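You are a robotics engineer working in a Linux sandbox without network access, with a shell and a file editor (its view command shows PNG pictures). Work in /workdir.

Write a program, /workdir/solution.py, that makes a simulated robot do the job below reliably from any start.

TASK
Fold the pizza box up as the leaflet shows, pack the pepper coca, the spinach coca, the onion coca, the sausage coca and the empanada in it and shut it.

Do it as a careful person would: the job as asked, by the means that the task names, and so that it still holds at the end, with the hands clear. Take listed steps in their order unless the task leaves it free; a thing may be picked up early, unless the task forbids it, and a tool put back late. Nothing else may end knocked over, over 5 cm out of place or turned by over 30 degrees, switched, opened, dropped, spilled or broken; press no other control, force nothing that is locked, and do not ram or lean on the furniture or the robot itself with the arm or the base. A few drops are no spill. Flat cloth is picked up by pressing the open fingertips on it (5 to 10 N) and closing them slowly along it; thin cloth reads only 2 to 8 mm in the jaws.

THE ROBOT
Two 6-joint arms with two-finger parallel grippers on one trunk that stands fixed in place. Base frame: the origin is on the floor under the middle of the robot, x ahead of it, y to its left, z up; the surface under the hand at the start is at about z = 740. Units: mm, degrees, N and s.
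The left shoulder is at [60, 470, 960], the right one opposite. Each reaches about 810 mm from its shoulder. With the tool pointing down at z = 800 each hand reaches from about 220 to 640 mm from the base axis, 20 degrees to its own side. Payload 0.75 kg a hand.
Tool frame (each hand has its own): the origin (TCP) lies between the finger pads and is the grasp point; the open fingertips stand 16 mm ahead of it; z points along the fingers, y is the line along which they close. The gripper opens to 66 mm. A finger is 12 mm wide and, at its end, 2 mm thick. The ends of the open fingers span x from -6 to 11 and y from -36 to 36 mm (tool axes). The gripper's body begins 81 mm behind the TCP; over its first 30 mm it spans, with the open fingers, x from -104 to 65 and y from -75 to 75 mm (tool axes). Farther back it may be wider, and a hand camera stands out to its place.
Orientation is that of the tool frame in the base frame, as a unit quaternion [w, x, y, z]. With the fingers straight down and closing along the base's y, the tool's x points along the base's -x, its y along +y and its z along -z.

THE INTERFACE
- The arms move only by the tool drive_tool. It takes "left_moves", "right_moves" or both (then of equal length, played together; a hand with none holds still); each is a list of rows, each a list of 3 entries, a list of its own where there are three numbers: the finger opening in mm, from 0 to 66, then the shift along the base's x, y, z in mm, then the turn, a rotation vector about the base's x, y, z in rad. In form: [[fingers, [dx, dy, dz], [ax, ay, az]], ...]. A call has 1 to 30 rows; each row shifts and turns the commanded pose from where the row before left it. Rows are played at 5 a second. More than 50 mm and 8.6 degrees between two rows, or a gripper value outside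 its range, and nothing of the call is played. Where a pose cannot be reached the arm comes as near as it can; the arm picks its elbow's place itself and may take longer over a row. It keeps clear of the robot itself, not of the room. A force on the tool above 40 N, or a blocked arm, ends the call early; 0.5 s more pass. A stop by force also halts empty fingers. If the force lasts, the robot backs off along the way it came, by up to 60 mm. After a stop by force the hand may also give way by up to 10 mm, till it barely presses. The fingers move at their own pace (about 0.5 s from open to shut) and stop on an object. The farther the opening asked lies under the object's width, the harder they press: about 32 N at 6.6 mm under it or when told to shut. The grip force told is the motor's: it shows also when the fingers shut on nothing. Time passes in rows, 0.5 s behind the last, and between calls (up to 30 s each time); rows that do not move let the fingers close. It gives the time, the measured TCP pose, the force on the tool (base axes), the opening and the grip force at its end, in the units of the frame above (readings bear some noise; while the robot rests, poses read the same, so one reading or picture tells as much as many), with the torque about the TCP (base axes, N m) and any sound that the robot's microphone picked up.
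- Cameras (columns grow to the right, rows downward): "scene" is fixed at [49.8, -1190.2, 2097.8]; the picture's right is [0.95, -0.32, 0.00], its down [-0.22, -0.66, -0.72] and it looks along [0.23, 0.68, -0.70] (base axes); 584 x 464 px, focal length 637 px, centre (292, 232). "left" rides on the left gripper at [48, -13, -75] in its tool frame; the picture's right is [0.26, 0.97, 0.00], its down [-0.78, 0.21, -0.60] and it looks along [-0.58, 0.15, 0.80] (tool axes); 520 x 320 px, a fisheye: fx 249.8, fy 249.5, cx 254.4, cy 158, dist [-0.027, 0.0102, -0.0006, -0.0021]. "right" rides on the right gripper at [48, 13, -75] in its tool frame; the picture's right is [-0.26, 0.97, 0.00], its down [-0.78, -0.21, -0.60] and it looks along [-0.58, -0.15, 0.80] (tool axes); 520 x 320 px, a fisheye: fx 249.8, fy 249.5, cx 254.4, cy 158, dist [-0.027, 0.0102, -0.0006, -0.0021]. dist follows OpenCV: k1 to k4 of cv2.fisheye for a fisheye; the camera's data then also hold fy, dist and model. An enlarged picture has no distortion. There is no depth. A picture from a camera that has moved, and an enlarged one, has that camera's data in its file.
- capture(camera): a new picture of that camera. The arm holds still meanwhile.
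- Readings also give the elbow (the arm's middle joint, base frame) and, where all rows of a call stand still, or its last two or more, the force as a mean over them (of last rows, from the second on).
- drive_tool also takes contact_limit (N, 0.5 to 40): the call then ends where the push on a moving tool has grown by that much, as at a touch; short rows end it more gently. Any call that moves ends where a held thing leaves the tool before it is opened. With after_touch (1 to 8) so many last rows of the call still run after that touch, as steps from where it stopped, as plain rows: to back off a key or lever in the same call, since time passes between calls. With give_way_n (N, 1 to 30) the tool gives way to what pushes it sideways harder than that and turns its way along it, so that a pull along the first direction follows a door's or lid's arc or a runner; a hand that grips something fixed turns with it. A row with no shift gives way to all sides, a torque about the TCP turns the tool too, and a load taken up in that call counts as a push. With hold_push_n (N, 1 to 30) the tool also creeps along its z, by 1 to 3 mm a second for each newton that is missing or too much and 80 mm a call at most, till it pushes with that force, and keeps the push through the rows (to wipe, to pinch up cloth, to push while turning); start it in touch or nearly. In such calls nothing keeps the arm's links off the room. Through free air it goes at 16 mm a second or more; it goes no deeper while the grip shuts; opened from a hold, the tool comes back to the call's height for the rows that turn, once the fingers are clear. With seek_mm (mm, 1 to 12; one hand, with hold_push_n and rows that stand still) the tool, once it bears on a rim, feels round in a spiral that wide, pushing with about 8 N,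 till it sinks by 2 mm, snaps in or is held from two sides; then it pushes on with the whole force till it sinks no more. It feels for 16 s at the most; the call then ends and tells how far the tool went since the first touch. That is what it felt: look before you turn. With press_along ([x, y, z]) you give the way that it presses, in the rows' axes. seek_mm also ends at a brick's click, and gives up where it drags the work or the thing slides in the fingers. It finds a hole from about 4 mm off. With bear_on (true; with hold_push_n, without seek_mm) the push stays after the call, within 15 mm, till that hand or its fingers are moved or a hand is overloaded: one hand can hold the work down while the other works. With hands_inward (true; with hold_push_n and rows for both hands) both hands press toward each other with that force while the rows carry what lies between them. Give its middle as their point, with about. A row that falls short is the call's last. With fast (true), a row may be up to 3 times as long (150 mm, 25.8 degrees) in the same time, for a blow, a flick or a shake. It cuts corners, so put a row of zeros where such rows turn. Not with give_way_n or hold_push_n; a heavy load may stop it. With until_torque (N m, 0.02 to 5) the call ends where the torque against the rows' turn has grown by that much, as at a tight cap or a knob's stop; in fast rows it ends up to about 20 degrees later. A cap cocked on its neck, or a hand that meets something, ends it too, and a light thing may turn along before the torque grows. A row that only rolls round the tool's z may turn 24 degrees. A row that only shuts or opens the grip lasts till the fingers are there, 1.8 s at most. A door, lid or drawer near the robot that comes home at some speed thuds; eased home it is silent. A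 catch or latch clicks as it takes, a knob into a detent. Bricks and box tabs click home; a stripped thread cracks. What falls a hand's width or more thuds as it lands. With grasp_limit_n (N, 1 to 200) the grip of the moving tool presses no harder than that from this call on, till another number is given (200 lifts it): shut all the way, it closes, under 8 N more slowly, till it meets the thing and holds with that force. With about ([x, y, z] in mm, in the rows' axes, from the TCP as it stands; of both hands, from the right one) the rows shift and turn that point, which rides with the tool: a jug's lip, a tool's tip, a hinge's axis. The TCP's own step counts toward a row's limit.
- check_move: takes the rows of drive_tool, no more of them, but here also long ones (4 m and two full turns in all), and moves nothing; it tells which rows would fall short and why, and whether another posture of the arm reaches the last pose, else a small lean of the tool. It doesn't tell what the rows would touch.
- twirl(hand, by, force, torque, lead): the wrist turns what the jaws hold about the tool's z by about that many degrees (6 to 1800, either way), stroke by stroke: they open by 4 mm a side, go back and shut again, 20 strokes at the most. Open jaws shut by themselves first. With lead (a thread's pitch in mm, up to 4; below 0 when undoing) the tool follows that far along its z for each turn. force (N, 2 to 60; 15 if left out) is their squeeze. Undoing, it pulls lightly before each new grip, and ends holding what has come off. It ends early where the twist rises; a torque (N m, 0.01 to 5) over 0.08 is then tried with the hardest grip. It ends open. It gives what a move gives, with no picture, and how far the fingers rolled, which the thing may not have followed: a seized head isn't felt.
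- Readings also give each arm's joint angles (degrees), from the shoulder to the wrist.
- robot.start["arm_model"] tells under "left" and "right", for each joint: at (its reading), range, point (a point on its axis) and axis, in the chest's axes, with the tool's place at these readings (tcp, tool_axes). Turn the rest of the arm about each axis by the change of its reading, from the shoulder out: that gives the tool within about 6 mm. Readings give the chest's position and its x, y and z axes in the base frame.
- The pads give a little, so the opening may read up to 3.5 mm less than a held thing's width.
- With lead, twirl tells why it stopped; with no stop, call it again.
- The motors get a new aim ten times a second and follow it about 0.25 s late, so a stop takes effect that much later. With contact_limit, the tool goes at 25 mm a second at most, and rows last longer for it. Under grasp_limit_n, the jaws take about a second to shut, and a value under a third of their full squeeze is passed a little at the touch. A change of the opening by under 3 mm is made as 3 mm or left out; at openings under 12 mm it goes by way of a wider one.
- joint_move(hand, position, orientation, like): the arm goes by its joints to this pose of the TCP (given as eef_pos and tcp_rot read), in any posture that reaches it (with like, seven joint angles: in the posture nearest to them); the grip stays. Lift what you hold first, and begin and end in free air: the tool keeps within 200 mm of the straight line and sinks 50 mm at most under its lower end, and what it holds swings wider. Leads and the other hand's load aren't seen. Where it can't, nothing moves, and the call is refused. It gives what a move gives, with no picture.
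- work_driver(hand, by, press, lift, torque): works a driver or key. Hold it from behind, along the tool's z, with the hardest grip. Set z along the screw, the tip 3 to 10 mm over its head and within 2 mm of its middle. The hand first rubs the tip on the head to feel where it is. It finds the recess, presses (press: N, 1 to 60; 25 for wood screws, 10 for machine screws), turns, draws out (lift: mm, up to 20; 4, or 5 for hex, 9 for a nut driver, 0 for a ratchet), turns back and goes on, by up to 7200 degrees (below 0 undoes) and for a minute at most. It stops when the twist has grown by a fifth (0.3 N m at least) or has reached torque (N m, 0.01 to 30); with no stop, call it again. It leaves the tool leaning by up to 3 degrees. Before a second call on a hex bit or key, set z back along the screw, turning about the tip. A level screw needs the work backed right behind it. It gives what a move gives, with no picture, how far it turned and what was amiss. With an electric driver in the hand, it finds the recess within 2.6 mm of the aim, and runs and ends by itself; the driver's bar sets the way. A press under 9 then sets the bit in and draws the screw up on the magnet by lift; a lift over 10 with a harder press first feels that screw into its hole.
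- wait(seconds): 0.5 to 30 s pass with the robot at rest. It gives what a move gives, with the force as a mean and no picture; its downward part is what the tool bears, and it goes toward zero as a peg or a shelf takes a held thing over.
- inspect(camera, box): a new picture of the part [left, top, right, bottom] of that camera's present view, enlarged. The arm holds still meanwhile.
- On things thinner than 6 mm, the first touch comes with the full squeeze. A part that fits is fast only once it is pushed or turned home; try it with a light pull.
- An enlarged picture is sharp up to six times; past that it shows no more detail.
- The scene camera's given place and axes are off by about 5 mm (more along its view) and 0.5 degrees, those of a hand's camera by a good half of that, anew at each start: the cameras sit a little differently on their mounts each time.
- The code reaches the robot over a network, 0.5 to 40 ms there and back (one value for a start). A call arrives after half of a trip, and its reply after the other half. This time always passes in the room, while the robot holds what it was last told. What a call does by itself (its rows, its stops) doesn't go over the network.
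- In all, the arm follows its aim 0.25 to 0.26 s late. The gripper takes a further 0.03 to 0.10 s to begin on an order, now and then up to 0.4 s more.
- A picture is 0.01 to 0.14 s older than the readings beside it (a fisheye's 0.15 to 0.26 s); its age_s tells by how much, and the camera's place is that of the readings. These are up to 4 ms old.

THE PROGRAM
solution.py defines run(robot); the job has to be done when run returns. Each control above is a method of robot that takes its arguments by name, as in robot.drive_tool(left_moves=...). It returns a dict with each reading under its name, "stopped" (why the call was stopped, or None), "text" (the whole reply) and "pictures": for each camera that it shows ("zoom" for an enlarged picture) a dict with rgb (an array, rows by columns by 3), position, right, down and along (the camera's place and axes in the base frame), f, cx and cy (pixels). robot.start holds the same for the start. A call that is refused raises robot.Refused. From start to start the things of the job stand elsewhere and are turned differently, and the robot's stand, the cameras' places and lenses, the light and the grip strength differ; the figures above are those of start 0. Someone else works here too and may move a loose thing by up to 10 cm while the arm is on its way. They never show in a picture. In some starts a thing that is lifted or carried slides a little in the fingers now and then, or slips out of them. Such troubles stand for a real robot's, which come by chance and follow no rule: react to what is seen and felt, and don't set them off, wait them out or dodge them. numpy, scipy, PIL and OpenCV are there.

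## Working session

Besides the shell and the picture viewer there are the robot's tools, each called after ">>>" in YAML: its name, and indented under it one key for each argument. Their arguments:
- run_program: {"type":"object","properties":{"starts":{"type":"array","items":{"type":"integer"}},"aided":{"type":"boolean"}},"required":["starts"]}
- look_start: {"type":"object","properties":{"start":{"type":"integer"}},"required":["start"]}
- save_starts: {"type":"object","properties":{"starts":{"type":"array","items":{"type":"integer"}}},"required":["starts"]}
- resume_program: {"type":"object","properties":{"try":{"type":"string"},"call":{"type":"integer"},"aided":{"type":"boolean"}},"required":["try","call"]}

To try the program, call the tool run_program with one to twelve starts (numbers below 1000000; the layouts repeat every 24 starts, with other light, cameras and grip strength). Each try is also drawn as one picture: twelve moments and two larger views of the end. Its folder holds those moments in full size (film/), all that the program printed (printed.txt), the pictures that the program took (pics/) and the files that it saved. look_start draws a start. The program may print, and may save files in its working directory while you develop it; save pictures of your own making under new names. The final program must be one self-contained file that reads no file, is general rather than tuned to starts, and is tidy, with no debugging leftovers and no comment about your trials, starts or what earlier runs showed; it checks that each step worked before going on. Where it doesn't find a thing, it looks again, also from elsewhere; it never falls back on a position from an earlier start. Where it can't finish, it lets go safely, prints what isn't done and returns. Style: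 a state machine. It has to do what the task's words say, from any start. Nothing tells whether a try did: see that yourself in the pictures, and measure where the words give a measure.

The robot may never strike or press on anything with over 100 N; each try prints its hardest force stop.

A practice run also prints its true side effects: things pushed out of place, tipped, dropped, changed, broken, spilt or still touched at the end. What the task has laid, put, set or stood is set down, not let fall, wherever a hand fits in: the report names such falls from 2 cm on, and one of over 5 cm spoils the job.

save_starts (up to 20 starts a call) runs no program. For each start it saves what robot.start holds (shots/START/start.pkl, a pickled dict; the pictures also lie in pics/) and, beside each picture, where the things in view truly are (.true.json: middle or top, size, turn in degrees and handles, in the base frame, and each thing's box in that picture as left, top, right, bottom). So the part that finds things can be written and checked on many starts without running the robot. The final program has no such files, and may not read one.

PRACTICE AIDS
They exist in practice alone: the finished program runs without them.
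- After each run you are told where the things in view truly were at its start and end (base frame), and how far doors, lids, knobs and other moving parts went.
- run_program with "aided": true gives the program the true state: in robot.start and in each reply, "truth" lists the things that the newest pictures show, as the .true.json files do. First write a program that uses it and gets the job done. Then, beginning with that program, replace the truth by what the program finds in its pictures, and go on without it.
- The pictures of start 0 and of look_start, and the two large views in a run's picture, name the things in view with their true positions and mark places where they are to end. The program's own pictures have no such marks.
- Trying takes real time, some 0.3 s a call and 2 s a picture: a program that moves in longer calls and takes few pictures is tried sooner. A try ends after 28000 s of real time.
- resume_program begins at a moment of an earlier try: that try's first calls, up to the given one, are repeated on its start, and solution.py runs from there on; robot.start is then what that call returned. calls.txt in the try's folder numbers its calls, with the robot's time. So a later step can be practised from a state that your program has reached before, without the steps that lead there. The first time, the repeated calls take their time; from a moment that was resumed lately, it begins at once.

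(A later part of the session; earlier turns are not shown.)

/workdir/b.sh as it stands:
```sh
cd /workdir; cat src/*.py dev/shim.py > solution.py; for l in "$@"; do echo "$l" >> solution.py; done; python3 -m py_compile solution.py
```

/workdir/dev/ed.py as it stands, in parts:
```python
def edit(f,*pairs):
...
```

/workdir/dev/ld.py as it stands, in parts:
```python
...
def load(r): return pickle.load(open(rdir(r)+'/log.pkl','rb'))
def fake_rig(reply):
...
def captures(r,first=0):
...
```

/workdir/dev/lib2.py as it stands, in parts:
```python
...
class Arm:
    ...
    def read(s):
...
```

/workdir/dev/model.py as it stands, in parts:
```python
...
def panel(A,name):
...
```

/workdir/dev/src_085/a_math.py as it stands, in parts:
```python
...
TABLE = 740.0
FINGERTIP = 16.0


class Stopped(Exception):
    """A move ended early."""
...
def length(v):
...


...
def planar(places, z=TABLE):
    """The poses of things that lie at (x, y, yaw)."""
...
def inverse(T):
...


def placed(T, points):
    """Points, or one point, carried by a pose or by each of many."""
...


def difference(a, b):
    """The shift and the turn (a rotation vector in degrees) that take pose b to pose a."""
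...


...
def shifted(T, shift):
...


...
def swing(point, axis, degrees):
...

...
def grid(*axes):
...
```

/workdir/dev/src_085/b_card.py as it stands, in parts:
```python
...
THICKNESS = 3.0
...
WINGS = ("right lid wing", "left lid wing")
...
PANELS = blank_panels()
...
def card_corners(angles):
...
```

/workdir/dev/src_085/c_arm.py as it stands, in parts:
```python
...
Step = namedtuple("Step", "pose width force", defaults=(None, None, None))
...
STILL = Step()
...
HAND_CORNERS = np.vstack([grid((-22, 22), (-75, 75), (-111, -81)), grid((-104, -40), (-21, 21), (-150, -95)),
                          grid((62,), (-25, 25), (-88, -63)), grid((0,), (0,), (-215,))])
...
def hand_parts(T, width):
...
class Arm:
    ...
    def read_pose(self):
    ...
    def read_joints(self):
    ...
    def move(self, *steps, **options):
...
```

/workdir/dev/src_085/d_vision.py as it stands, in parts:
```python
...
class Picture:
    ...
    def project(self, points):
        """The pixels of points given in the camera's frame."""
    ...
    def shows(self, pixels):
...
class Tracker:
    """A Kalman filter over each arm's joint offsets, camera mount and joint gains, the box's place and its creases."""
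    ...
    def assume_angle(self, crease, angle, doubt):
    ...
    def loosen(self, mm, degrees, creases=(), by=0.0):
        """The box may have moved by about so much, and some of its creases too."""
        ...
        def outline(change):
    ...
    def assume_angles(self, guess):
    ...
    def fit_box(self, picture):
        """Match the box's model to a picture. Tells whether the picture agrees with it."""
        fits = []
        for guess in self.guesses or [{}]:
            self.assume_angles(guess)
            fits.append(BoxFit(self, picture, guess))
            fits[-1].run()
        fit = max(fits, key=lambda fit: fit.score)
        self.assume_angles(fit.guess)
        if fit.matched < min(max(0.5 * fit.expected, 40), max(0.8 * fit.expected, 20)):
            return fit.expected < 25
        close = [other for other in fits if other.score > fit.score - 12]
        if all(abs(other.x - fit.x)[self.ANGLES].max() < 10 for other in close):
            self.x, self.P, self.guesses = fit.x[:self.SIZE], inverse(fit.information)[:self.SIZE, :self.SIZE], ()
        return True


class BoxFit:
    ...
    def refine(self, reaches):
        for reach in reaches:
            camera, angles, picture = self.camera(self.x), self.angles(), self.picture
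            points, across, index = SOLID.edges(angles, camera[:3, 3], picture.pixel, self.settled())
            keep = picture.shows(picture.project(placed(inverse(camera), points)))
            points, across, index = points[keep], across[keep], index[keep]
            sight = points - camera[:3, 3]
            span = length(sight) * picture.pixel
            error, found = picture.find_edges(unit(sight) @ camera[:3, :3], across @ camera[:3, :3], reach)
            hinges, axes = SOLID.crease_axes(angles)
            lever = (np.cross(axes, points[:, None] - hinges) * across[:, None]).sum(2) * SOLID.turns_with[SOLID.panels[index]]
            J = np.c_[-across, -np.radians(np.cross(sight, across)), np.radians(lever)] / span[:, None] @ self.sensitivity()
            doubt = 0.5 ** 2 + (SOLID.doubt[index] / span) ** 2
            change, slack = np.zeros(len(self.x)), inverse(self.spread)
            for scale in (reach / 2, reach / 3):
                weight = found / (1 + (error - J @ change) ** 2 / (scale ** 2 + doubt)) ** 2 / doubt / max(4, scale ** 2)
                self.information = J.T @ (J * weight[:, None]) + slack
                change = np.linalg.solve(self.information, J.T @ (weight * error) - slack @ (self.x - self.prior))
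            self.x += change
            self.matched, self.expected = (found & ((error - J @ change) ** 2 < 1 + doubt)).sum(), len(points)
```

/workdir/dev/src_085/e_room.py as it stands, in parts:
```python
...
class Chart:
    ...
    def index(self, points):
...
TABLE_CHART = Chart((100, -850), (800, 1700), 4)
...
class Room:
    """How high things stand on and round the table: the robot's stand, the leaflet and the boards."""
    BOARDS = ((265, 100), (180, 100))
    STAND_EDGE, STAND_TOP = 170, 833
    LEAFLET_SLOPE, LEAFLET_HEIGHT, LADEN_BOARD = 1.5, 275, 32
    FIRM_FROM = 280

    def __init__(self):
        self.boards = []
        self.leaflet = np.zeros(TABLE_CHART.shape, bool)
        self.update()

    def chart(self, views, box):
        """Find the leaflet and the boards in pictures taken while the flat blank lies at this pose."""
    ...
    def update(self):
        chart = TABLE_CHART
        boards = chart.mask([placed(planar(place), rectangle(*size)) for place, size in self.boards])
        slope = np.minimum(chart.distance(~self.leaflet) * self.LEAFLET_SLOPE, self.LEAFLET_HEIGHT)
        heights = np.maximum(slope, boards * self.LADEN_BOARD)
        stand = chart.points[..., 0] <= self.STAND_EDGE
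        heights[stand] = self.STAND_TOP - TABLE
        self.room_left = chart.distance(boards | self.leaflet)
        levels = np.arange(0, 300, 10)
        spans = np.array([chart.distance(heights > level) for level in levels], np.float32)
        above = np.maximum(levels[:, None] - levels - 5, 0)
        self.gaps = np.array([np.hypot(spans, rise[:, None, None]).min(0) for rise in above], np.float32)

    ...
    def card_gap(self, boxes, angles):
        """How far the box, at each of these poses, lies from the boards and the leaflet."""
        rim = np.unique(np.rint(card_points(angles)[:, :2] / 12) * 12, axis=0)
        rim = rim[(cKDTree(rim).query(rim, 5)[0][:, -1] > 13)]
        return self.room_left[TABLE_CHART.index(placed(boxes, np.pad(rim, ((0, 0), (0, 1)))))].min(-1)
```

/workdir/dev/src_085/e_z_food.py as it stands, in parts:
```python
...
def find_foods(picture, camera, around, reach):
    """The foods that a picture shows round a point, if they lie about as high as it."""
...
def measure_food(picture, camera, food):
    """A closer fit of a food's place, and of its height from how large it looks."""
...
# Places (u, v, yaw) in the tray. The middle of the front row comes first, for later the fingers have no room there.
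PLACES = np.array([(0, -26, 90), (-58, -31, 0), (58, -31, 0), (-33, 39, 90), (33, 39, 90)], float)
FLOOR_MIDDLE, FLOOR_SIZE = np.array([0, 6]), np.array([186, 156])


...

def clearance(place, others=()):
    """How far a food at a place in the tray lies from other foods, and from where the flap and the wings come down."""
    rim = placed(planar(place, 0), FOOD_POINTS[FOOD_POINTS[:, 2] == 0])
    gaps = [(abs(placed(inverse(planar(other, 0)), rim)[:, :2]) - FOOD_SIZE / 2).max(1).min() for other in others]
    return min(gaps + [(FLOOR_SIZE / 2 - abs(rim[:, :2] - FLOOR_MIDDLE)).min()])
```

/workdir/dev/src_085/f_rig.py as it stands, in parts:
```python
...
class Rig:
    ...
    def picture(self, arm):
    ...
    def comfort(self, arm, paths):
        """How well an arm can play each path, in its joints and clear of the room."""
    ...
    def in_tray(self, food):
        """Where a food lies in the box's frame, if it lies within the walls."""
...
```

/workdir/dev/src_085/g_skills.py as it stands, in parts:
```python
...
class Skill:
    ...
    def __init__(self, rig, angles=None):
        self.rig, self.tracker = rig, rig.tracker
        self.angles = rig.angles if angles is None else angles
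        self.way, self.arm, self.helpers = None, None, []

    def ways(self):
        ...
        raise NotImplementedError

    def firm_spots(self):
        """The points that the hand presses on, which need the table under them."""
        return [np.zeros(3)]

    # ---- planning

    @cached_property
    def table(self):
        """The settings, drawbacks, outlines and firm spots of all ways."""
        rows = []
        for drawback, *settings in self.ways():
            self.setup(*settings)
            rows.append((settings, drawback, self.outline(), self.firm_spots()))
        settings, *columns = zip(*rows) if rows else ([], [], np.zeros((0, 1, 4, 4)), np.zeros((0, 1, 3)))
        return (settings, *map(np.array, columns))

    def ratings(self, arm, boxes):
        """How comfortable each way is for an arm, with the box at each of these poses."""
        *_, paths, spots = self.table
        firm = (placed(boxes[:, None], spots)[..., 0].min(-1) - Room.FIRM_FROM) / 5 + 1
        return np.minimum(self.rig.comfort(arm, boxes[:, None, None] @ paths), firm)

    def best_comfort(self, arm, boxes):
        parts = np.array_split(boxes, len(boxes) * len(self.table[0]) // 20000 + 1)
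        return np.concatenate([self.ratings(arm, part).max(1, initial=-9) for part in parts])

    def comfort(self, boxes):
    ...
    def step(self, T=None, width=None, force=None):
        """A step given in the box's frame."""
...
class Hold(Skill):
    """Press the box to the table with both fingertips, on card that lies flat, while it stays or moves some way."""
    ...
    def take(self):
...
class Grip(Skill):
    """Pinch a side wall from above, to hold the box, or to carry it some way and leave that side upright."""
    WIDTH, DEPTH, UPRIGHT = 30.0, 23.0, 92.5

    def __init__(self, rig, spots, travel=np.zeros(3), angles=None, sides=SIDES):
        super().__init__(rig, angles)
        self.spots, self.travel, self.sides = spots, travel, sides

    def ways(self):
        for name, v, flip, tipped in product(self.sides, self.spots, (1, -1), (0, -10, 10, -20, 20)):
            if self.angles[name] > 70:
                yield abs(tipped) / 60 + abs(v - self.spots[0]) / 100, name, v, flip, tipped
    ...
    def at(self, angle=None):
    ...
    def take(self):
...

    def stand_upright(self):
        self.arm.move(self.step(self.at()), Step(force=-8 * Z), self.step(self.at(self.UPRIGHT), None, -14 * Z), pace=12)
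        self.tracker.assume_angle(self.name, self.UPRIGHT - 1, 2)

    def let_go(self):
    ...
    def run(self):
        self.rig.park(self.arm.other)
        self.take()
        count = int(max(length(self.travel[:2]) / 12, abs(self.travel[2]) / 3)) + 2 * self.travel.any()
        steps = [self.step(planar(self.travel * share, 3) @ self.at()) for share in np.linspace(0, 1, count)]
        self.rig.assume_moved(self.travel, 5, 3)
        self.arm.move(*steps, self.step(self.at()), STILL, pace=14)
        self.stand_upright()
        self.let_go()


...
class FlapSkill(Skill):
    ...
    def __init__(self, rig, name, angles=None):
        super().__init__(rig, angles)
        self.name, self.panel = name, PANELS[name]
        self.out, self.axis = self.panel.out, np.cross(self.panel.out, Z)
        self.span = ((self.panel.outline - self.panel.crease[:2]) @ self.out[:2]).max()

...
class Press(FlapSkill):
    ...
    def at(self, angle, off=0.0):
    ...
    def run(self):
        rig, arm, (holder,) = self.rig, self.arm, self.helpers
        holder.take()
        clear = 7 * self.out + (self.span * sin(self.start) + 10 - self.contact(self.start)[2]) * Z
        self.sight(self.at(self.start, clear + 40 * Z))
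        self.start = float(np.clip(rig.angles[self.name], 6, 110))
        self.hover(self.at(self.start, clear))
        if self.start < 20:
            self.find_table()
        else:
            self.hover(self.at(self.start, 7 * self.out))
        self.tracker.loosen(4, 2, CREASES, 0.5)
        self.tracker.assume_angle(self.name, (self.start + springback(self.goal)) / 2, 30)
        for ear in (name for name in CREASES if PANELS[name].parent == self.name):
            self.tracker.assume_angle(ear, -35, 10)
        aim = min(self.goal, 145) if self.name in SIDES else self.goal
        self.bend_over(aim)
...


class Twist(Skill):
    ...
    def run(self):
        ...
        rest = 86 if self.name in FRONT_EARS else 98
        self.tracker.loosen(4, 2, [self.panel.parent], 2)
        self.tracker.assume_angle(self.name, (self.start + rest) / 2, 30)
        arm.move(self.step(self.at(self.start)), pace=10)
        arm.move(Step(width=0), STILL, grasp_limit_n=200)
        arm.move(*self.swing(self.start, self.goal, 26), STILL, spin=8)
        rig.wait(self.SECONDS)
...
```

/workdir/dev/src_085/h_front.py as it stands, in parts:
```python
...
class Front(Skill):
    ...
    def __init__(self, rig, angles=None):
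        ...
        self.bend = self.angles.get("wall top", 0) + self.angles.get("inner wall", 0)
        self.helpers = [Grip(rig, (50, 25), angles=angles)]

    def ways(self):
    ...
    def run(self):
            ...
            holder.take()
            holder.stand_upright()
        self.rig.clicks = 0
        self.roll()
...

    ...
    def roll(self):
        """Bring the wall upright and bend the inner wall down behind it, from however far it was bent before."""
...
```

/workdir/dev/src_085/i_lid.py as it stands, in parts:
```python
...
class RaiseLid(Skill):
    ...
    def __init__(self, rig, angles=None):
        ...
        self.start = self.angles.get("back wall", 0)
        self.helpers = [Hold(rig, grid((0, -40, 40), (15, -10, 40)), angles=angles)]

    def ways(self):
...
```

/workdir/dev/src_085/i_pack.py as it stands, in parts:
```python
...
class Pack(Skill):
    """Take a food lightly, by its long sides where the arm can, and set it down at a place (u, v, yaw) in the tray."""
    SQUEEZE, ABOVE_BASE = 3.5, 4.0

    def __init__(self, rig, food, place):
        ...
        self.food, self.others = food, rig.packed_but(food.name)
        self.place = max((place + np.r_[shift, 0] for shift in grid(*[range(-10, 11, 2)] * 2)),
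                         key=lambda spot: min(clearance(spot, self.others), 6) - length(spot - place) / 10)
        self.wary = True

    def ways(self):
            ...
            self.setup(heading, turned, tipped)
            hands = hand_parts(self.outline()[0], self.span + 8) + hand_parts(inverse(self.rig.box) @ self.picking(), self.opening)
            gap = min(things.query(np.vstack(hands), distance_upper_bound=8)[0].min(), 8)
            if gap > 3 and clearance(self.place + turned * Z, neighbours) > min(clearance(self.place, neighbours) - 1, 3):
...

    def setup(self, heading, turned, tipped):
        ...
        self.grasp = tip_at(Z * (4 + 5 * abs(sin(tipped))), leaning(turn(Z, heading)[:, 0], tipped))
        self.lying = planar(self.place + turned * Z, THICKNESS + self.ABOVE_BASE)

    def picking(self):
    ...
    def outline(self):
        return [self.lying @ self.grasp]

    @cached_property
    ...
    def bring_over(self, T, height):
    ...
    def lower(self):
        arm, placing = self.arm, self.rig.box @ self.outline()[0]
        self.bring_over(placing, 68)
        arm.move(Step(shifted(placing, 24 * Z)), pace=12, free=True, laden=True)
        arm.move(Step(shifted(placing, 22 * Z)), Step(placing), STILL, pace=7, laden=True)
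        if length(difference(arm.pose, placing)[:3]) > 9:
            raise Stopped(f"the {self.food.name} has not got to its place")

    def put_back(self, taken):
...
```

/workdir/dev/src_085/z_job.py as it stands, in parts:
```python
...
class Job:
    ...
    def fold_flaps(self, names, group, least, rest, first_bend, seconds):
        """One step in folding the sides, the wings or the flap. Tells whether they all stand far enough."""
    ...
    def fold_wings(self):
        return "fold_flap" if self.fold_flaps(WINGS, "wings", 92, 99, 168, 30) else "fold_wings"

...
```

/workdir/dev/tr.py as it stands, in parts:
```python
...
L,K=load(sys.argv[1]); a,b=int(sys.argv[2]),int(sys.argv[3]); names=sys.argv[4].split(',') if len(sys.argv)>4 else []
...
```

```bash
cd /workdir && sed -n 8,27p runs/085_start23/say.txt | cut -c1-130; python3 dev/tr.py 085_start23 150 163 RFE,LFE,RS,LS,RBE,LBE | cut -c1-190; cat > dev/q10.py <<'E'
exec(open('/workdir/dev/ld.py').read())
rig=fake_rig(pickle.load(open('/workdir/shots/0/start.pkl','rb')))
for d in sorted(glob.glob('/workdir/runs/08[2-9]*')):
    try: L,K=load(d); L[0]['truth'][1].get('a')
    except Exception: continue
    for l in L:
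        r=l['r']
        for arm in rig.arms:
            ks=[k for k in r if k.startswith(arm.name+' hand out')]
            if ks or 'block' in (r.get('stopped') or '') and arm.name in l.get('drive',{}):
                rig.reply=r; T=arm.read_pose(); P=placed(T,HAND_CORNERS); q=arm.read_joints()
                print(d[-11:],l['n'],l['where'][:18],arm.name,str(r[ks[0]])[-62:] if ks else r['stopped'][:70],T[:3,3].round(),'minx',P[P[:,0].argmin()].round(),'q',q.round())
E
python3 dev/q10.py | sed 's/  */ /g'
```

```text
148 fold_sides>fold_sides 367 75 154 LS=96 LFE=-38 LBE=-35~10(-38) err[-4 -1  0]
148 fold_sides>fold_ears 367 75 154  err[-4 -1  0]
160 STOP call:1174  row 18 (left): the arm was blocke
166 recover>fold_ears 369 79 152 RS=91 RFE=-1(68) RBE=-39 LBE=-37 err[-5  0  0]
171 NOFIT 171 look:1273<sight
171 EXC the box is not where it was
175 recover>fold_ears 368 78 152  err[-6  0  0]
180 NOFIT 180 look:1273<sight
180 EXC the box is not where it was
184 recover>fold_ears 367 77 152  err[-6  0  0]
189 NOFIT 189 look:1273<sight
189 EXC the box is not where it was
193 recover>fold_ears 367 76 152  err[-5  0  0]
207 fold_ears>fold_ears 367 76 152 RS=92(84) RFE=104 err[-5  0  0]
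223 fold_ears>fold_ears 369 76 152 LS=92(90) LFE=86 err[-3 -1  0]
234 fold_ears>fold_ears 396 99 156 RS=93 err[-4  0  0]
250 fold_ears>fold_ears 399 101 157 RBE=97
262 fold_ears>fold_ears 358 59 157  err[-5  0  0]
277 fold_ears>fold_ears 360 59 157 LBE=97 err[-4  0  0]
277 fold_ears>fold_front 360 59 157  err[-4  0  0]
150 call:1174 t430 box 371 76 154 LFE=-37 RBE=-39 LBE=-38 RFE=-38 |r [5 170 4] miss[-1 0 -1] ff[0 0 -9] F[1 2 17] w66 G0
151 call:1174 t431 box 371 76 154 LFE=-37 RBE=-39 LBE=-38 RFE=-38 |r [5 170 4] miss[-1 0 0] ff[0 0 -18] F[3 0 26] w66 G0
152 call:1174 t438 box 371 76 154 RBE=-39 LBE=-38 RS=95 RFE=-38
153 call:1174 t441 box 371 76 154 RBE=-39 LBE=-38 RS=95 RFE=-38
155 call:1174 t443 box 371 76 154 RBE=-39 LBE=-38 RS=95 RFE=-38 |l [121 -121 66] miss[0 0 0] ff[0 0 0] F[-1 0 2] w30 G0
156 call:1174 t444 box 371 76 154 RBE=-39 LBE=-38 RS=95 RFE=-38 |l [121 -120 65] miss[0 0 0] ff[0 0 0] F[1 0 2] w30 G0
157 call:1174 t445 box 371 76 154 RBE=-39 LBE=-38 RS=95 RFE=-38 |l [120 -121 40] miss[1 1 0] ff[0 0 0] F[0 0 1] w30 G0
158 call:1174 t446 box 371 76 154 RBE=-39 LBE=-38 RS=95 RFE=-36 |l [121 -121 39] miss[1 1 1] ff[0 0 0] F[-1 1 6] w2 G29
159 call:1174 t453 box 371 76 154 RBE=-39 LBE=-38 RS=92 RFE=83
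160 call:1174 t457 box 380 85 151 LBE=-38 RS=92 RFE=130 |l [61 -80 37] miss[4 -2 1] ff[0 0 0] F[3 0 0] w2 G29
161 call:1174 t458 box 378 83 151 LBE=-38 RS=92 RFE=106 |l [60 -84 37] miss[6 2 1] ff[0 0 0] F[2 -1 1] w24 G0 |r [1 171 5] miss[1 5 2] ff[0 0 0] F[0 1 -1] w66 G0
162 call:1174 t459 box 374 79 152 RBE=-39 LBE=-38 RS=90 RFE=68 |r [-6 172 59] miss[0 0 0] ff[0 0 0] F[0 -1 -4] w66 G0
163 call:1174 t463 box 374 79 152 RBE=-39 LS=95 LBE=-38 RS=90 RFE=68
/082_start0 67 fly:1069<inspect<r left (row 3: the arm is stretched; short by 8.0 mm and 0.0 degrees) [570. 177. 931.] minx [ 492. 185. 1012.] q [-28. 60. 15. -5. 102. 45.]
/082_start0 273 park:1080<make_way right row 4: the arm is stretched; short by 20.0 mm and 0.0 degrees) [344. 19. 963.] minx [ 252. 18. 1071.] q [ 57. 56. 19. 9. 107. -107.]
/082_start0 285 touch_down:1309<ta right row 21: the arm is stretched; short by 3.0 mm and 3.0 degrees) [ 318. 4. 1020.] minx [ 259. 68. 1132.] q [ 57. 52. 16. 12. 115. -65.]
/082_start0 292 park:1080<make_way right row 4: the arm is stretched; short by 11.0 mm and 0.0 degrees) [337. 20. 968.] minx [ 247. 18. 1078.] q [ 57. 54. 20. 10. 107. -107.]
/082_start0 302 fly:1069<inspect<r right row 3: the arm is stretched; short by 12.0 mm and 0.0 degrees) [ 350. 6. 1006.] minx [ 273. 23. 1116.] q [ 59. 53. 14. -0. 112. -1.]
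082_start14 38 fly:1069<fly<sight left (row 9: the arm is stretched; short by 4.0 mm and 2.0 degrees) [492. 90. 966.] minx [ 424. 74. 1055.] q [-38. 57. 15. -9. 107. 13.]
082_start21 60 fly:1069<fly<sight right row 10: the arm is stretched; short by 5.0 mm and 1.0 degrees) [474. -72. 974.] minx [ 403. -86. 1060.] q [ 40. 56. 17. 10. 106. -31.]
082_start21 94 fly:1069<inspect<p right row 4: the arm is stretched; short by 12.0 mm and 0.0 degrees) [478. -39. 921.] minx [ 404. -51. 1005.] q [ 43. 60. 19. 9. 97. -28.]
/084_start0 165 touch_down:1451<ta right row 27: the arm is stretched; short by 8.0 mm and 4.0 degrees) [339. -4. 985.] minx [ 251. 5. 1096.] q [ 56. 54. 18. 8. 113. -105.]
/084_start0 625 set_down:2203 right rm would meet the other arm; short by 26.0 mm and 1.0 degrees) [320. 9. 843.] minx [242. 7. 924.] q [ 61. 45. 62. 1. 72. 135.]
084_start12 232 park:1211<make_way left row 4: the arm is stretched; short by 13.0 mm and 0.0 degrees) [361. -41. 984.] minx [ 273. -14. 1084.] q [-60. 56. 13. 2. 102. 25.]
084_start12 238 right arm would meet the other arm; short by 8.0 mm and 1.0 degrees) [306. -76. 783.] minx [228. -75. 865.] q [ 58. 36. 91. 1. 52. -15.]
084_start12 239 right rm would meet the other arm; short by 32.0 mm and 5.0 degrees) [306. -76. 783.] minx [228. -74. 865.] q [ 58. 36. 91. 1. 52. -15.]
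084_start12 240 let_go:1543 right rm would meet the other arm; short by 44.0 mm and 1.0 degrees) [304. -74. 783.] minx [226. -73. 864.] q [ 58. 37. 91. 1. 52. -14.]
084_start12 280 fly:1200<inspect<p left row 4: the arm is stretched; short by 10.0 mm and 0.0 degrees) [437. 41. 960.] minx [ 365. 47. 1044.] q [-51. 60. 11. 6. 110. -17.]
084_start12 314 fly:1200<inspect<p left row 4: the arm is stretched; short by 24.0 mm and 1.0 degrees) [470. 74. 971.] minx [ 397. 73. 1054.] q [-46. 58. 13. 6. 109. -19.]
084_start12 371 fly:1200<inspect<p left (row 4: the arm is stretched; short by 9.0 mm and 0.0 degrees) [464. 67. 957.] minx [ 392. 65. 1041.] q [-47. 58. 14. 6. 108. -19.]
084_start14 37 fly:1200<fly<sight right ow 11: the arm is stretched; short by 13.0 mm and 7.0 degrees) [ 534. -148. 962.] minx [ 463. -155. 1049.] q [ 31. 57. 16. 10. 107. -36.]
084_start14 721 fly:1200<aim_at_fo left s end (1 is at the shoulder); short by 9.0 mm and 0.0 degrees) [671. 453. 870.] minx [ 562. 515. 1005.] q [ 1. 66. 15. -9. 94. -146.]
084_start18 164 touch_down:1451<ta right row 24: the arm is stretched; short by 8.0 mm and 4.0 degrees) [380. -42. 986.] minx [ 287. -28. 1093.] q [ 52. 57. 11. 3. 120. -112.]
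084_start19 156 fly:1200<inspect<r left (row 5: the arm is stretched; short by 8.0 mm and 3.0 degrees) [414. 17. 978.] minx [ 329. 7. 1083.] q [-53. 57. 14. 4. 107. 47.]
084_start19 168 fly:1200<inspect<r left (row 4: the arm is stretched; short by 5.0 mm and 0.0 degrees) [414. 17. 970.] minx [ 330. 10. 1076.] q [-53. 57. 14. 3. 107. 50.]
084_start21 364 right would meet the robot's body; short by 4.0 mm and 1.0 degrees) [ 259. -222. 762.] minx [ 177. -217. 870.] q [ 50. 19. 134. 8. 20. -49.]
084_start21 398 right would meet the robot's body; short by 3.0 mm and 1.0 degrees) [ 257. -224. 762.] minx [ 176. -219. 870.] q [ 49. 18. 134. 9. 20. -51.]
084_start21 733 carry:2184 right rm would meet the other arm; short by 11.0 mm and 0.0 degrees) [443. 2. 890.] minx [370. -2. 976.] q [ 47. 50. 45. 14. 74. -46.]
084_start21 735 set_down:2199 right arm would meet the other arm; short by 8.0 mm and 0.0 degrees) [443. 3. 890.] minx [370. -1. 976.] q [ 47. 50. 44. 13. 74. -46.]
084_start21 771 carry:2184 right arm would meet the other arm; short by 5.0 mm and 2.0 degrees) [386. 0. 887.] minx [313. 15. 972.] q [ 55. 56. 33. 2. 94. 138.]
/084_start3 46 right would meet the robot's body; short by 3.0 mm and 0.0 degrees) [ 257. -213. 758.] minx [ 174. -210. 865.] q [ 52. 20. 131. 3. 22. -47.]
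/084_start4 120 find_table:1674 right would meet the robot's body; short by 3.0 mm and 1.0 degrees) [ 260. -244. 760.] minx [ 176. -256. 867.] q [ 44. 17. 140. 28. 14. -81.]
/084_start5 200 park:1211<make_way right row 4: the arm is stretched; short by 12.0 mm and 0.0 degrees) [419. -54. 974.] minx [ 338. -30. 1080.] q [ 52. 56. 16. -7. 113. 128.]
/084_start5 203 hover:1409<take left stopped in row 5 (left hand): the arm was blocked (hand on the other a [363. 31. 847.] minx [291. 24. 934.] q [-54. 44. 64. -4. 74. 14.]
/084_start5 204 park:1211<make_way left rm would meet the other arm; short by 16.0 mm and 0.0 degrees) [362. 35. 853.] minx [291. 27. 940.] q [-54. 43. 64. -4. 75. 14.]
/084_start5 205 fly:1200<inspect<r right arm would meet the other arm; short by 4.0 mm and 6.0 degrees) [392. -65. 986.] minx [ 325. -46. 1071.] q [52. 37. 49. -3. 96. 87.]
/084_start5 207 park:1211<make_way left rm would meet the other arm; short by 46.0 mm and 1.0 degrees) [353. 29. 855.] minx [281. 24. 942.] q [-55. 43. 64. -4. 75. 15.]
/084_start5 208 fly:1200<inspect<r right arm would meet the other arm; short by 4.0 mm and 6.0 degrees) [393. -66. 987.] minx [ 325. -46. 1072.] q [52. 37. 48. -3. 96. 87.]
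/084_start5 210 park:1211<make_way left rm would meet the other arm; short by 44.0 mm and 1.0 degrees) [353. 29. 856.] minx [281. 24. 942.] q [-55. 43. 64. -4. 75. 15.]
/084_start5 274 left stopped in row 12 (left hand): the arm was blocked; the commanded pose [437. 85. 782.] minx [364. 103. 896.] q [-49. 55. 56. 9. 76. -95.]
/084_start5 277 fly:1200<inspect<r left (row 4: the arm is stretched; short by 5.0 mm and 0.0 degrees) [437. 74. 974.] minx [ 364. 91. 1088.] q [-49. 58. 13. 9. 116. -92.]
/084_start8 260 fly:1200<fly<sight left row 16: the arm is stretched; short by 5.0 mm and 1.0 degrees) [290. -16. 979.] minx [ 223. -8. 1069.] q [-63. 54. 19. -3. 115. 53.]
/084_start8 353 right arm would meet the other arm; short by 6.0 mm and 1.0 degrees) [ 312. -144. 782.] minx [ 231. -134. 891.] q [ 53. 29. 106. -3. 45. 135.]
/084_start8 354 right rm would meet the other arm; short by 27.0 mm and 2.0 degrees) [ 312. -144. 782.] minx [ 231. -133. 891.] q [ 53. 29. 105. -3. 45. 135.]
/084_start8 355 let_go:1543 right rm would meet the other arm; short by 20.0 mm and 1.0 degrees) [ 309. -146. 790.] minx [ 229. -133. 899.] q [ 53. 28. 105. -3. 48. 135.]
/084_start8 356 park:1211<make_way left rm would meet the other arm; short by 10.0 mm and 0.0 degrees) [364. -75. 853.] minx [287. -15. 948.] q [-57. 50. 54. -13. 59. 37.]
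/084_start8 357 fly:1200<inspect<m right rm would meet the other arm; short by 20.0 mm and 0.0 degrees) [ 308. -144. 812.] minx [ 228. -132. 921.] q [ 54. 26. 104. -3. 51. 135.]
/084_start8 359 park:1211<make_way left rm would meet the other arm; short by 25.0 mm and 0.0 degrees) [366. -76. 878.] minx [290. -15. 972.] q [-57. 49. 51. -12. 62. 36.]
/084_start8 360 fly:1200<inspect<m right rm would meet the other arm; short by 17.0 mm and 1.0 degrees) [ 310. -143. 837.] minx [ 229. -132. 945.] q [ 54. 23. 104. -3. 54. 135.]
/084_start8 362 park:1211<make_way left rm would meet the other arm; short by 11.0 mm and 0.0 degrees) [370. -77. 907.] minx [293. -15. 999.] q [-57. 48. 47. -12. 65. 36.]
/084_start8 363 fly:1200<fly<sight right rm would meet the other arm; short by 10.0 mm and 0.0 degrees) [ 311. -143. 864.] minx [ 230. -132. 972.] q [ 54. 20. 102. -3. 58. 135.]
/084_start8 394 park:1211<make_way left row 4: the arm is stretched; short by 18.0 mm and 0.0 degrees) [404. 1. 946.] minx [ 343. 26. 1009.] q [-52. 58. 18. -4. 103. -57.]
/084_start8 464 park:1211<make_way left (row 3: the arm is stretched; short by 6.0 mm and 0.0 degrees) [395. -6. 941.] minx [ 328. 9. 1028.] q [-55. 58. 17. -0. 103. -66.]
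/084_start8 488 park:1211<make_way left row 4: the arm is stretched; short by 11.0 mm and 0.0 degrees) [389. -2. 962.] minx [ 323. 13. 1049.] q [-55. 58. 13. 0. 107. -65.]
/084_start8 506 park:1211<make_way left row 3: the arm is stretched; short by 12.0 mm and 0.0 degrees) [371. -26. 936.] minx [ 305. -11. 1023.] q [-58. 61. 12. -1. 105. -70.]
085_start22 33 call:1174 left would meet the robot's body; short by 5.0 mm and 1.0 degrees) [254. 95. 757.] minx [173. 38. 912.] q [-62. 31. 110. -2. 32. 62.]
085_start23 160 call:1174 left stopped in row 18 (left hand): the arm was blocked; the commanded pose [351. 173. 795.] minx [279. 165. 881.] q [-43. 28. 105. -8. 47. 26.]
/085_start6 419 call:1174<find_tab left would meet the robot's body; short by 8.0 mm and 1.0 degrees) [254. -49. 762.] minx [174. -17. 867.] q [-68. 45. 81. -9. 38. 45.]
```

```bash
cd /workdir && cat > dev/q11.py <<'E'
exec(open('/workdir/dev/ld.py').read())
for r in sys.argv[1:]:
    L,K=load(r); first=min(l['n'] for l in L if 'aim_at' in l['where'])
    for l,p,cam,rig in captures(r,first):
        if 'look_for' not in l['where']: continue
        mid=placed(rig.box,THICKNESS*Z); out=[]
        for n,f in find_foods(p,cam,mid,120).items():
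            if rig.in_tray(f) is None: continue
            m=measure_food(p,cam,f); t=l['foods'].get(n)
            if t: out.append(f"{n[:3]} s{f.score:.2f}/{m.score:.2f} dz{m.z-743:.0f}({t['centre'][2]-753:.0f}) e{(rig.in_tray(f)[:2]-placed(inverse(planar(l['truth'][0][:3])),t['centre'])[:2]).round().astype(int)}")
        print(r[-7:],l['n'],f'h{cam[2,3]-740:.0f}',' | '.join(out))
E
python3 dev/q11.py 085_start9 085_start6 085_start10 | sed 's/  */ /g'; cat > dev/q12.py <<'E'
exec(open('/workdir/dev/ld.py').read())
rig=fake_rig(pickle.load(open('/workdir/shots/0/start.pkl','rb'))); P=[]
for d in sorted(glob.glob('/workdir/runs/08[2-9]*')):
    try: L,K=load(d); L[0]['truth'][1].get('a')
    except Exception: continue
    for l in L:
        if 'left_eef_pos' not in l['r']: continue
        rig.reply=l['r']
        for arm in rig.arms:
            p=placed(arm.read_pose(),HAND_CORNERS); P.append(p[p[:,0].argmin()])
P=np.array(P)
for z in range(780,1100,30):
    s=P[(P[:,2]>=z)&(P[:,2]<z+30)]
    if len(s): print(z,np.sort(s[:,0])[[0,min(10,len(s)-1),min(60,len(s)-1)]].round(),s[s[:,0].argmin(),1].round(),end='; ')
E
python3 dev/q12.py
```

```text
_start9 656 h215 pep s0.83/0.84 dz-4(0) e[0 1]
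_start9 678 h215 pep s0.53/0.64 dz-8(0) e[-2 1] | spi s0.48/0.52 dz-1(10) e[1 2]
_start9 699 h210 pep s0.82/0.83 dz-1(0) e[0 1] | oni s0.73/0.73 dz0(0) e[0 1]
_start9 721 h221 sau s0.77/0.80 dz-6(0) e[0 0]
_start9 741 h211 sau s0.78/0.81 dz-5(0) e[2 0] | emp s0.55/0.82 dz-11(0) e[-2 -2] | spi s0.43/0.59 dz-14(10) e[ 6 -1]
_start9 744 h304 sau s0.77/0.79 dz-6(0) e[-2 -4] | pep s0.74/0.75 dz1(0) e[-2 -3] | spi s0.71/0.70 dz8(10) e[-3 -3] | oni s0.58/0.62 dz-4(0) e[-4 -2]
_start6 624 h193 pep s0.81/0.85 dz-3(0) e[3 0]
_start6 645 h212 pep s0.78/0.80 dz-2(0) e[2 1] | spi s0.74/0.74 dz-2(0) e[2 0]
_start6 668 h218 oni s0.63/0.67 dz-1(0) e[1 1] | pep s0.50/0.53 dz-6(0) e[4 1]
_start6 689 h211 sau s0.79/0.83 dz-6(0) e[2 1] | oni s0.63/0.67 dz-1(0) e[3 1] | pep s0.53/0.55 dz-7(0) e[3 2]
_start6 708 h207 pep s0.79/0.81 dz-4(0) e[0 1] | sau s0.76/0.80 dz-8(0) e[ 0 -1] | emp s0.58/0.85 dz-9(0) e[1 3] | oni s0.58/0.61 dz-7(0) e[1 1]
_start6 711 h303 pep s0.81/0.84 dz-7(0) e[-1 2] | spi s0.72/0.74 dz-6(0) e[0 2] | oni s0.64/0.68 dz-1(0) e[-1 1] | emp s0.50/0.76 dz-13(0) e[ 0 -3]
start10 567 h212 pep s0.82/0.85 dz-4(0) e[ 0 -1]
start10 589 h215 spi s0.75/0.76 dz-3(0) e[0 0] | pep s0.47/0.52 dz-8(0) e[-1 -1]
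start10 610 h219 pep s0.72/0.74 dz1(0) e[ 0 -1] | spi s0.66/0.69 dz-7(0) e[2 0] | oni s0.56/0.65 dz-3(0) e[ 1 -1]
start10 632 h216 sau s0.80/0.81 dz-4(0) e[0 1] | spi s0.46/0.49 dz-7(0) e[0 2]
start10 652 h211 sau s0.79/0.83 dz-7(0) e[2 1] | spi s0.73/0.75 dz-5(0) e[0 2] | emp s0.54/0.85 dz-10(0) e[-2 -2]
start10 655 h303 sau s0.82/0.85 dz-7(0) e[ 0 -1] | pep s0.80/0.84 dz-6(0) e[-2 -3] | spi s0.78/0.78 dz-1(0) e[ 0 -2] | oni s0.49/0.55 dz-7(0) e[-1 -3]
780 [328. 328. 328.] -133.0; 810 [183. 183. 205.] -211.0; 840 [167. 170. 173.] 4.0; 870 [127. 138. 161.] -12.0; 900 [128. 134. 174.] -14.0; 930 [151. 166. 178.] -75.0; 960 [131. 150. 191.] -17.0; 990 [ 56. 129. 212.] 51.0; 1020 [ 30. 166. 185.] -44.0; 1050 [ 69. 158. 198.] 28.0; 1080 [-43.  -0. 157.] 54.0; 
```

```bash
cd /workdir && cat dev/ed.py; cat > dev/e86.py <<'E'
exec(open('/workdir/dev/ed.py').read())
edit('a_math',("FINGERTIP = 16.0\n","FINGERTIP = 16.0\nSTAND_EDGE = 170.0  # the robot's stand overhangs the table up to this x\n"))
edit('e_room',("    STAND_EDGE, STAND_TOP = 170, 833\n","    STAND_TOP, STAND_BERTH = 845, 8\n"),
 ("stand = chart.points[..., 0] <= self.STAND_EDGE","stand = chart.points[..., 0] <= STAND_EDGE + self.STAND_BERTH"),
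 ('''        """How far the box, at each of these poses, lies from the boards and the leaflet."""
''','''        """How far the box, at each of these poses, lies from the boards, the leaflet and the stand."""
'''),
 ('''        return self.room_left[TABLE_CHART.index(placed(boxes, np.pad(rim, ((0, 0), (0, 1)))))].min(-1)
''','''        gap = self.room_left[TABLE_CHART.index(placed(boxes, np.pad(rim, ((0, 0), (0, 1)))))].min(-1)
        return np.minimum(gap, self.stand_gap(boxes, card_corners(angles)))

    @staticmethod
    def stand_gap(boxes, card):
        """How far from the stand those points of the card are that do not fit under it."""
        return placed(boxes, card[card[:, 2] > 20])[..., 0].min(-1, initial=1e3) - STAND_EDGE
'''))
edit('d_vision',
 ('''            keep = picture.shows(picture.project(placed(inverse(camera), points)))
''','''            keep = picture.shows(picture.project(placed(inverse(camera), points)))
            keep &= placed(planar(self.x[Tracker.PLACE]), points)[:, 0] > STAND_EDGE + 5
'''),
 ('''        if fit.matched < min(max(0.5 * fit.expected, 40), max(0.8 * fit.expected, 20)):
            return fit.expected < 25
''','''        if fit.matched < min(max(0.5 * fit.expected, 40), max(0.75 * fit.expected, 20)):
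            return fit.expected < 25 or fit.matched > 0.55 * fit.expected
'''))
edit('g_skills',
 ('''        self.way, self.arm, self.helpers = None, None, []
''','''        self.way, self.arm, self.helpers, self.raises = None, None, [], []
'''),
 ('''    def ratings(self, arm, boxes):
        """How comfortable each way is for an arm, with the box at each of these poses."""
        *_, paths, spots = self.table
        firm = (placed(boxes[:, None], spots)[..., 0].min(-1) - Room.FIRM_FROM) / 5 + 1
        return np.minimum(self.rig.comfort(arm, boxes[:, None, None] @ paths), firm)
''','''    @cached_property
    def rising_card(self):
        """The card's corners on their way up."""
        return np.vstack([np.zeros((0, 3))] + [card_corners({**self.angles, name: angle})
                                               for name in self.raises for angle in (30, 90)])

    def ratings(self, arm, boxes):
        """How comfortable each way is for an arm, with the box at each of these poses."""
        *_, paths, spots = self.table
        firm = (placed(boxes[:, None], spots)[..., 0].min(-1) - Room.FIRM_FROM) / 5 + 1
        free = (Room.stand_gap(boxes, self.rising_card)[:, None] - 4) / 10
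        return np.minimum(self.rig.comfort(arm, boxes[:, None, None] @ paths), np.minimum(firm, free))
'''),
 ('''        self.name, self.panel = name, PANELS[name]
        self.out, self.axis''','''        self.name, self.panel, self.raises = name, PANELS[name], [name]
        self.out, self.axis'''),
 ('''    WIDTH, DEPTH, UPRIGHT = 30.0, 23.0, 92.5
''','''    WIDTH, DEPTH, UPRIGHT, AT_STOP = 30.0, 23.0, 89.5, 92.5
'''),
 ('''    def stand_upright(self):
        self.arm.move(self.step(self.at()), Step(force=-8 * Z), self.step(self.at(self.UPRIGHT), None, -14 * Z), pace=12)
        self.tracker.assume_angle(self.name, self.UPRIGHT - 1, 2)
''','''    def stand_at(self, angle):
        self.arm.move(self.step(self.at()), Step(force=-8 * Z), self.step(self.at(angle), None, -14 * Z), pace=12)
        self.tracker.assume_angle(self.name, angle - 1, 2)

    def rock(self):
        """Lean the upright side out and slowly in again: somewhere on that way the wall's top slips in beside it."""
        side, box = PANELS[self.name], self.rig.box
        here = inverse(box) @ self.arm.aim
        self.arm.move(*(self.step(swing(side.crease, np.cross(side.out, Z), degrees) @ here, None, push * side.out - 14 * Z)
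                        for degrees, push in ((-3, 3), (2, -1))), STILL, spin=0.6)
        self.tracker.assume_angle(self.name, 91, 1.5)
'''),
 ('''        self.stand_upright()
        self.let_go()''','''        self.stand_at(self.AT_STOP)
        self.let_go()'''),
 ('''        self.tracker.loosen(4, 2, [self.panel.parent], 2)
        self.tracker.assume_angle(self.name, (self.start + rest) / 2, 30)
        arm.move(self.step(self.at(self.start)), pace=10)
        arm.move(Step(width=0), STILL, grasp_limit_n=200)
''','''        self.tracker.loosen(4, 2, [self.name], 8)
        arm.move(self.step(self.at(self.start)), pace=10)
        arm.move(Step(width=0), STILL, grasp_limit_n=200)
        self.tracker.assume_angles({self.panel.parent: (90.5, 2.4), self.name: (65, 22)})
'''))
edit('h_front',
 ('''            holder.take()
            holder.stand_upright()
        self.rig.clicks = 0
        self.roll()
''','''            holder.take()
            holder.stand_at(holder.UPRIGHT)
        self.rig.clicks = 0
        self.roll()
        holder.rock()
'''),
 ('''        holder.stand_upright()
        arm.move(*''','''        holder.stand_at(holder.UPRIGHT)
        arm.move(*'''),
 ('''        self.helpers = [Grip(rig, (50, 25), angles=angles)]
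''','''        self.helpers, self.raises = [Grip(rig, (50, 25), angles=angles)], ["front wall"]
'''))
edit('i_lid',('''        self.helpers = [Hold(rig, grid((0, -40, 40), (15, -10, 40)), angles=angles)]
''','''        self.helpers, self.raises = [Hold(rig, grid((0, -40, 40), (15, -10, 40)), angles=angles)], ["back wall"]
'''))
edit('e_z_food',
 ('''(-58, -31, 0), (58, -31, 0), (-33, 39, 90), (33, 39, 90)], float)
FLOOR_MIDDLE, FLOOR_SIZE = np.array([0, 6]), np.array([186, 156])
''','''(-55, -31, 0), (55, -31, 0), (-35, 41, 90), (35, 41, 90)], float)
# The floor between the walls, and the part of it on which neither the flap nor the wings come down.
FLOOR_MIDDLE, WHOLE_FLOOR, FREE_FLOOR = np.array([0, 6]), np.array([198, 156]), np.array([172, 156])
'''),
 ('''def clearance(place, others=()):
    """How far a food at a place in the tray lies from other foods, and from where the flap and the wings come down."""
''','''def clearance(place, others=(), floor=FREE_FLOOR):
    """How far a food at a place in the tray lies from other foods and from the floor's border."""
'''),
 ("(FLOOR_SIZE / 2 - abs(rim[:, :2] - FLOOR_MIDDLE)).min()])","(floor / 2 - abs(rim[:, :2] - FLOOR_MIDDLE)).min()])\n\n\n"
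  '''def roomiest(place, others, floor, enough):
    """The spot near a place at which a food has most room."""
    return max((place + np.r_[shift, 0] for shift in grid(*[range(-10, 11)] * 2)),
               key=lambda spot: min(clearance(spot, others, floor), enough) - length(spot - place) / 10)'''))
edit('i_pack',
 ('''set it down at a place (u, v, yaw) in the tray."""
''','''bring it to a place (u, v, yaw) in the tray.

    It comes down where it has room on all sides, and closes up to its neighbours just above the floor.
    """
'''),
 ('''        self.place = max((place + np.r_[shift, 0] for shift in grid(*[range(-10, 11, 2)] * 2)),
                         key=lambda spot: min(clearance(spot, self.others), 6) - length(spot - place) / 10)
''','''        self.place = roomiest(place, self.others, FREE_FLOOR, 6)
        self.landing = roomiest(self.place, self.others, WHOLE_FLOOR, 11)
'''),
 ('''            hands = hand_parts(self.outline()[0], self.span + 8) + hand_parts(inverse(self.rig.box) @ self.picking(), self.opening)
''','''            hands = hand_parts(self.outline()[0], self.span) + hand_parts(self.outline()[1], self.span + 8)
            hands += hand_parts(inverse(self.rig.box) @ self.picking(), self.opening)
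'''),
 ('''        self.lying = planar(self.place + turned * Z, THICKNESS + self.ABOVE_BASE)
''','''        self.lying = planar(np.array([self.landing, self.place]) + turned * Z, THICKNESS + self.ABOVE_BASE)
'''),
 ("        return [self.lying @ self.grasp]\n","        return self.lying @ self.grasp\n"),
 ('''        arm, placing = self.arm, self.rig.box @ self.outline()[0]
        self.bring_over(placing, 68)
        arm.move(Step(shifted(placing, 24 * Z)), pace=12, free=True, laden=True)
        arm.move(Step(shifted(placing, 22 * Z)), Step(placing), STILL, pace=7, laden=True)
        if length(difference(arm.pose, placing)[:3]) > 9:
            raise Stopped(f"the {self.food.name} has not got to its place")
''','''        arm, (landing, placing) = self.arm, self.rig.box @ self.outline()
        self.bring_over(landing, 68)
        arm.move(Step(shifted(landing, 24 * Z)), pace=12, free=True, laden=True)
        arm.move(Step(shifted(landing, 22 * Z)), Step(landing), STILL, pace=7, laden=True)
        if length(difference(arm.pose, landing)[:3]) > 9:
            raise Stopped(f"the {self.food.name} has not got to its place")
        if length(difference(arm.pose, placing)[:2]) > 2:
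            arm.move(Step(placing), STILL, STILL, pace=2, laden=True)
'''))
edit('z_job',("self.fold_flaps(WINGS, \"wings\", 92, 99, 168, 30)","self.fold_flaps(WINGS, \"wings\", 92, 98, 158, 30)"))
E
python3 dev/e86.py && grep -n "FLOOR_SIZE\|stand_upright\|STAND_EDGE" src/*.py dev/*.py | grep -v "^dev/e\|src_0"; cat dev/patch_prov.py; sh b.sh && time python3 dev/fake.py 22 v | tail -40 | cut -c1-150
```

```text
def edit(f,*pairs):
    f='/workdir/'+f; s=open(f).read()
    for a,b in pairs:
        assert s.count(a)==1,(f,a,s.count(a))
        s=s.replace(a,b)
    open(f,'w').write(s)
def between(f,a,b,new):
    f='/workdir/'+f; s=open(f).read(); i=s.index(a); j=s.index(b,i) if b else len(s); open(f,'w').write(s[:i]+new+s[j:])
def PATCH(job):
    st = _layout(); say('layout', st)
    if st in (9, 15, 20):
        old = job.fold_front
        def ff():
            if not job.tries['provoked']:
                job.tries['provoked'] = 1
                Grip.UPRIGHT = 84
                try:
                    for name in SIDES:
                        while not job.perform(Grip(job.rig, (40, 0, 60), sides=[name]), 'front', f"standing the {name} upright", 9, [name]): pass
                finally: Grip.UPRIGHT = 92.5
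                return 'fold_front'
            return old()
        job.fold_front = ff
198 fold_wings>fold_wings 370 20 180 LW=17
198 Grip right side left 2.2
207 fold_wings>fold_wings 390 80 180 
207 Press right lid wing right 0.0
223 fold_wings>fold_wings 390 80 180 RW=102
223 Grip right side left 3.1
232 fold_wings>fold_wings 360 120 188 
232 Press left lid wing right 1.9
248 fold_wings>fold_wings 360 120 188 LW=102
248 fold_wings>fold_flap 360 120 188 
248 Pry lid flap right 2.7
259 fold_flap>fold_flap 360 120 188 LF=17
259 Press lid flap right 3.2
272 fold_flap>fold_flap 360 120 188 LF=58
272 fold_flap>raise_lid 360 120 188 
272 RaiseLid right lid wing right 1.9
284 raise_lid>raise_lid 360 120 188 BW=24
284 raise_lid>pack 360 120 188 
284 pack>find_foods 360 120 188 
287 find_foods>pack 360 120 188 
287 Grip right side left 1.8
297 pack>pack 370 20 188 
297 Pack pepper coca left [180, 0, 0] 0.9 0.9
301 pack>pack 370 20 188 
301 Pack spinach coca left [0, 0, 0] 3.0 1.0
304 pack>pack 370 20 188 
304 Pack onion coca left [0, 0, 0] 3.7 1.0
308 pack>pack 370 20 188 
308 Pack sausage coca right [0, 0, 0] 3.3 1.0
312 pack>pack 370 20 188 
312 Pack empanada right [0, 0, 0] 2.6 1.0
314 pack>pack 370 20 188 
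314 pack>check_tray 370 20 188 
316 check_tray>shut 370 20 188 
316 Shut  right 2.0
349 shut>shut 370 20 188 BW=89 L=92 LF=85 RBE=90 LBE=90
349 shut>finish 370 20 188 
350 finish>None 370 20 188 
350 end 22:21 real 13s cpu 14s sim 608s
22Traceback (most recent call last):
  File "/workdir/dev/e86.py", line 2, in <module>
    edit('a_math',("FINGERTIP = 16.0\n","FINGERTIP = 16.0\nSTAND_EDGE = 170.0  # the robot's stand overhangs the table up to this x\n"))
    ~~~~^^^^^^^^^^^^^^^^^^^^^^^^^^^^^^^^^^^^^^^^^^^^^^^^^^^^^^^^^^^^^^^^^^^^^^^^^^^^^^^^^^^^^^^^^^^^^^^^^^^^^^^^^^^^^^^^^^^^^^^^^^^^^^^^
  File "<string>", line 2, in edit
FileNotFoundError: [Errno 2] No such file or directory: '/workdir/a_math'

real	0m13.500s
user	0m13.574s
sys	0m0.096s
```

```bash
cd /workdir && sed -i "s/^edit('\([a-z_]*\)',/edit('src\/\1.py',/" dev/e86.py && python3 dev/e86.py && grep -n "FLOOR_SIZE\|stand_upright" src/*.py dev/*.py | grep -v "^dev/e\|src_0"; sh b.sh && time python3 dev/fake.py 22 v | grep -v "fold_.*>fold" | cut -c1-110 | tr '\n' ';'; cat dev/fake.py | tail -15
```

```text
0 survey>fold_sides 345 -8 156 ;8 Pry right side right 1.3;18 Pry left side right 1.6;27 Press right side left 2.8;43 Press left side right 2.7;60 Twist right front ear left 1.7;74 Grip right side right 1.9;83 Twist left front ear left 1.1;96 Twist right back ear right 1.0;109 Twist left back ear right 1.3;122 Grip right side right 2.3;131 Front  left 2.1;166 fold_front>lock_front 370 20 180 ;166 PressTop  left 2.9;172 lock_front>lock_front 370 20 180 WT=84 IW=96;172 PressTop  left 2.9;176 lock_front>lock_front 370 20 180 ;176 PressTop  left 3.2;180 lock_front>lock_front 370 20 180 ;180 lock_front>fold_wings 370 20 180 ;180 Pry right lid wing right 0.7;190 Pry left lid wing right 0.9;200 Grip right side left 2.2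;209 Press right lid wing right 1.6;225 Press left lid wing right 2.4;242 Pry lid flap right 2.8;253 Press lid flap right 3.0;266 fold_flap>raise_lid 400 100 180 ;266 RaiseLid right lid wing right 1.6;278 raise_lid>raise_lid 400 100 180 BW=24;278 raise_lid>pack 400 100 180 ;278 pack>find_foods 400 100 180 ;281 find_foods>pack 400 100 180 ;281 Grip right side left 2.7;290 pack>pack 380 40 172 ;290 Pack pepper coca left [180, 0, 0] 0.9 0.9;293 pack>pack 380 40 172 ;293 Pack spinach coca left [0, 0, 0] 3.0 1.0;296 pack>pack 380 40 172 ;296 Pack onion coca left [0, 0, 0] 3.7 1.0;300 pack>pack 380 40 172 ;300 Pack sausage coca right [0, 0, 0] 3.3 1.0;304 pack>pack 380 40 172 ;304 Pack empanada right [0, 180, 0] 2.6 1.0;306 pack>pack 380 40 172 ;306 pack>check_tray 380 40 172 ;308 check_tray>shut 380 40 172 ;308 Shut  right 1.0;340 shut>shut 380 40 172 BW=89 L=92 LF=85 RBE=90 LBE=90;340 shut>finish 380 40 172 ;341 finish>None 380 40 172 ;341 end 22:22 real 15s cpu 15s sim 624s;22;        say(cls.__name__,getattr(s,'name',''),s.arm.name,round(float(s.rig.comfort(s.arm,s.rig.box@np.array(s.outline()))),1)) if V else 0; old(s)
        for n,a in f(s).items(): s.tracker.assume_angle(n,a,.1)
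    cls.run=run
V=len(sys.argv)>2
after(Pry,lambda s:{s.name:17}); after(Press,lambda s:{s.name:springback(s.goal)+7*(s.seconds>0),**{e:-40 for e in CREASES if PANELS[e].parent==s.name}}); after(Twist,lambda s:{s.name:86 if 'front' in s.name else 98})
after(Front,lambda s:{'front wall':90,'wall top':80,'inner wall':99}); after(PressTop,lambda s:{}); after(RaiseLid,lambda s:{}); after(Grip,lambda s:{}); after(Shut,lambda s:{'back wall':89,'lid':92})
if os.path.exists('/workdir/dev/fake2.py'): exec(open('/workdir/dev/fake2.py').read())
_p=print; print=lambda *a:0; run(Fake()); last=None; out=[]
for l in _TXT:
    w=l.split()
    if V: _p(l)
    elif '>' in w[1] and 'CRASH' not in l:
        if w[2:5]!=last: out.append(f"{w[1].split('>')[0].replace('fold_','')}({','.join(w[2:5])})"); last=w[2:5]
    elif not V: out.append(l.strip().split('\n')[-1][-100:])
_p(st,*out)
real	0m14.894s
user	0m15.002s
sys	0m0.097s
```

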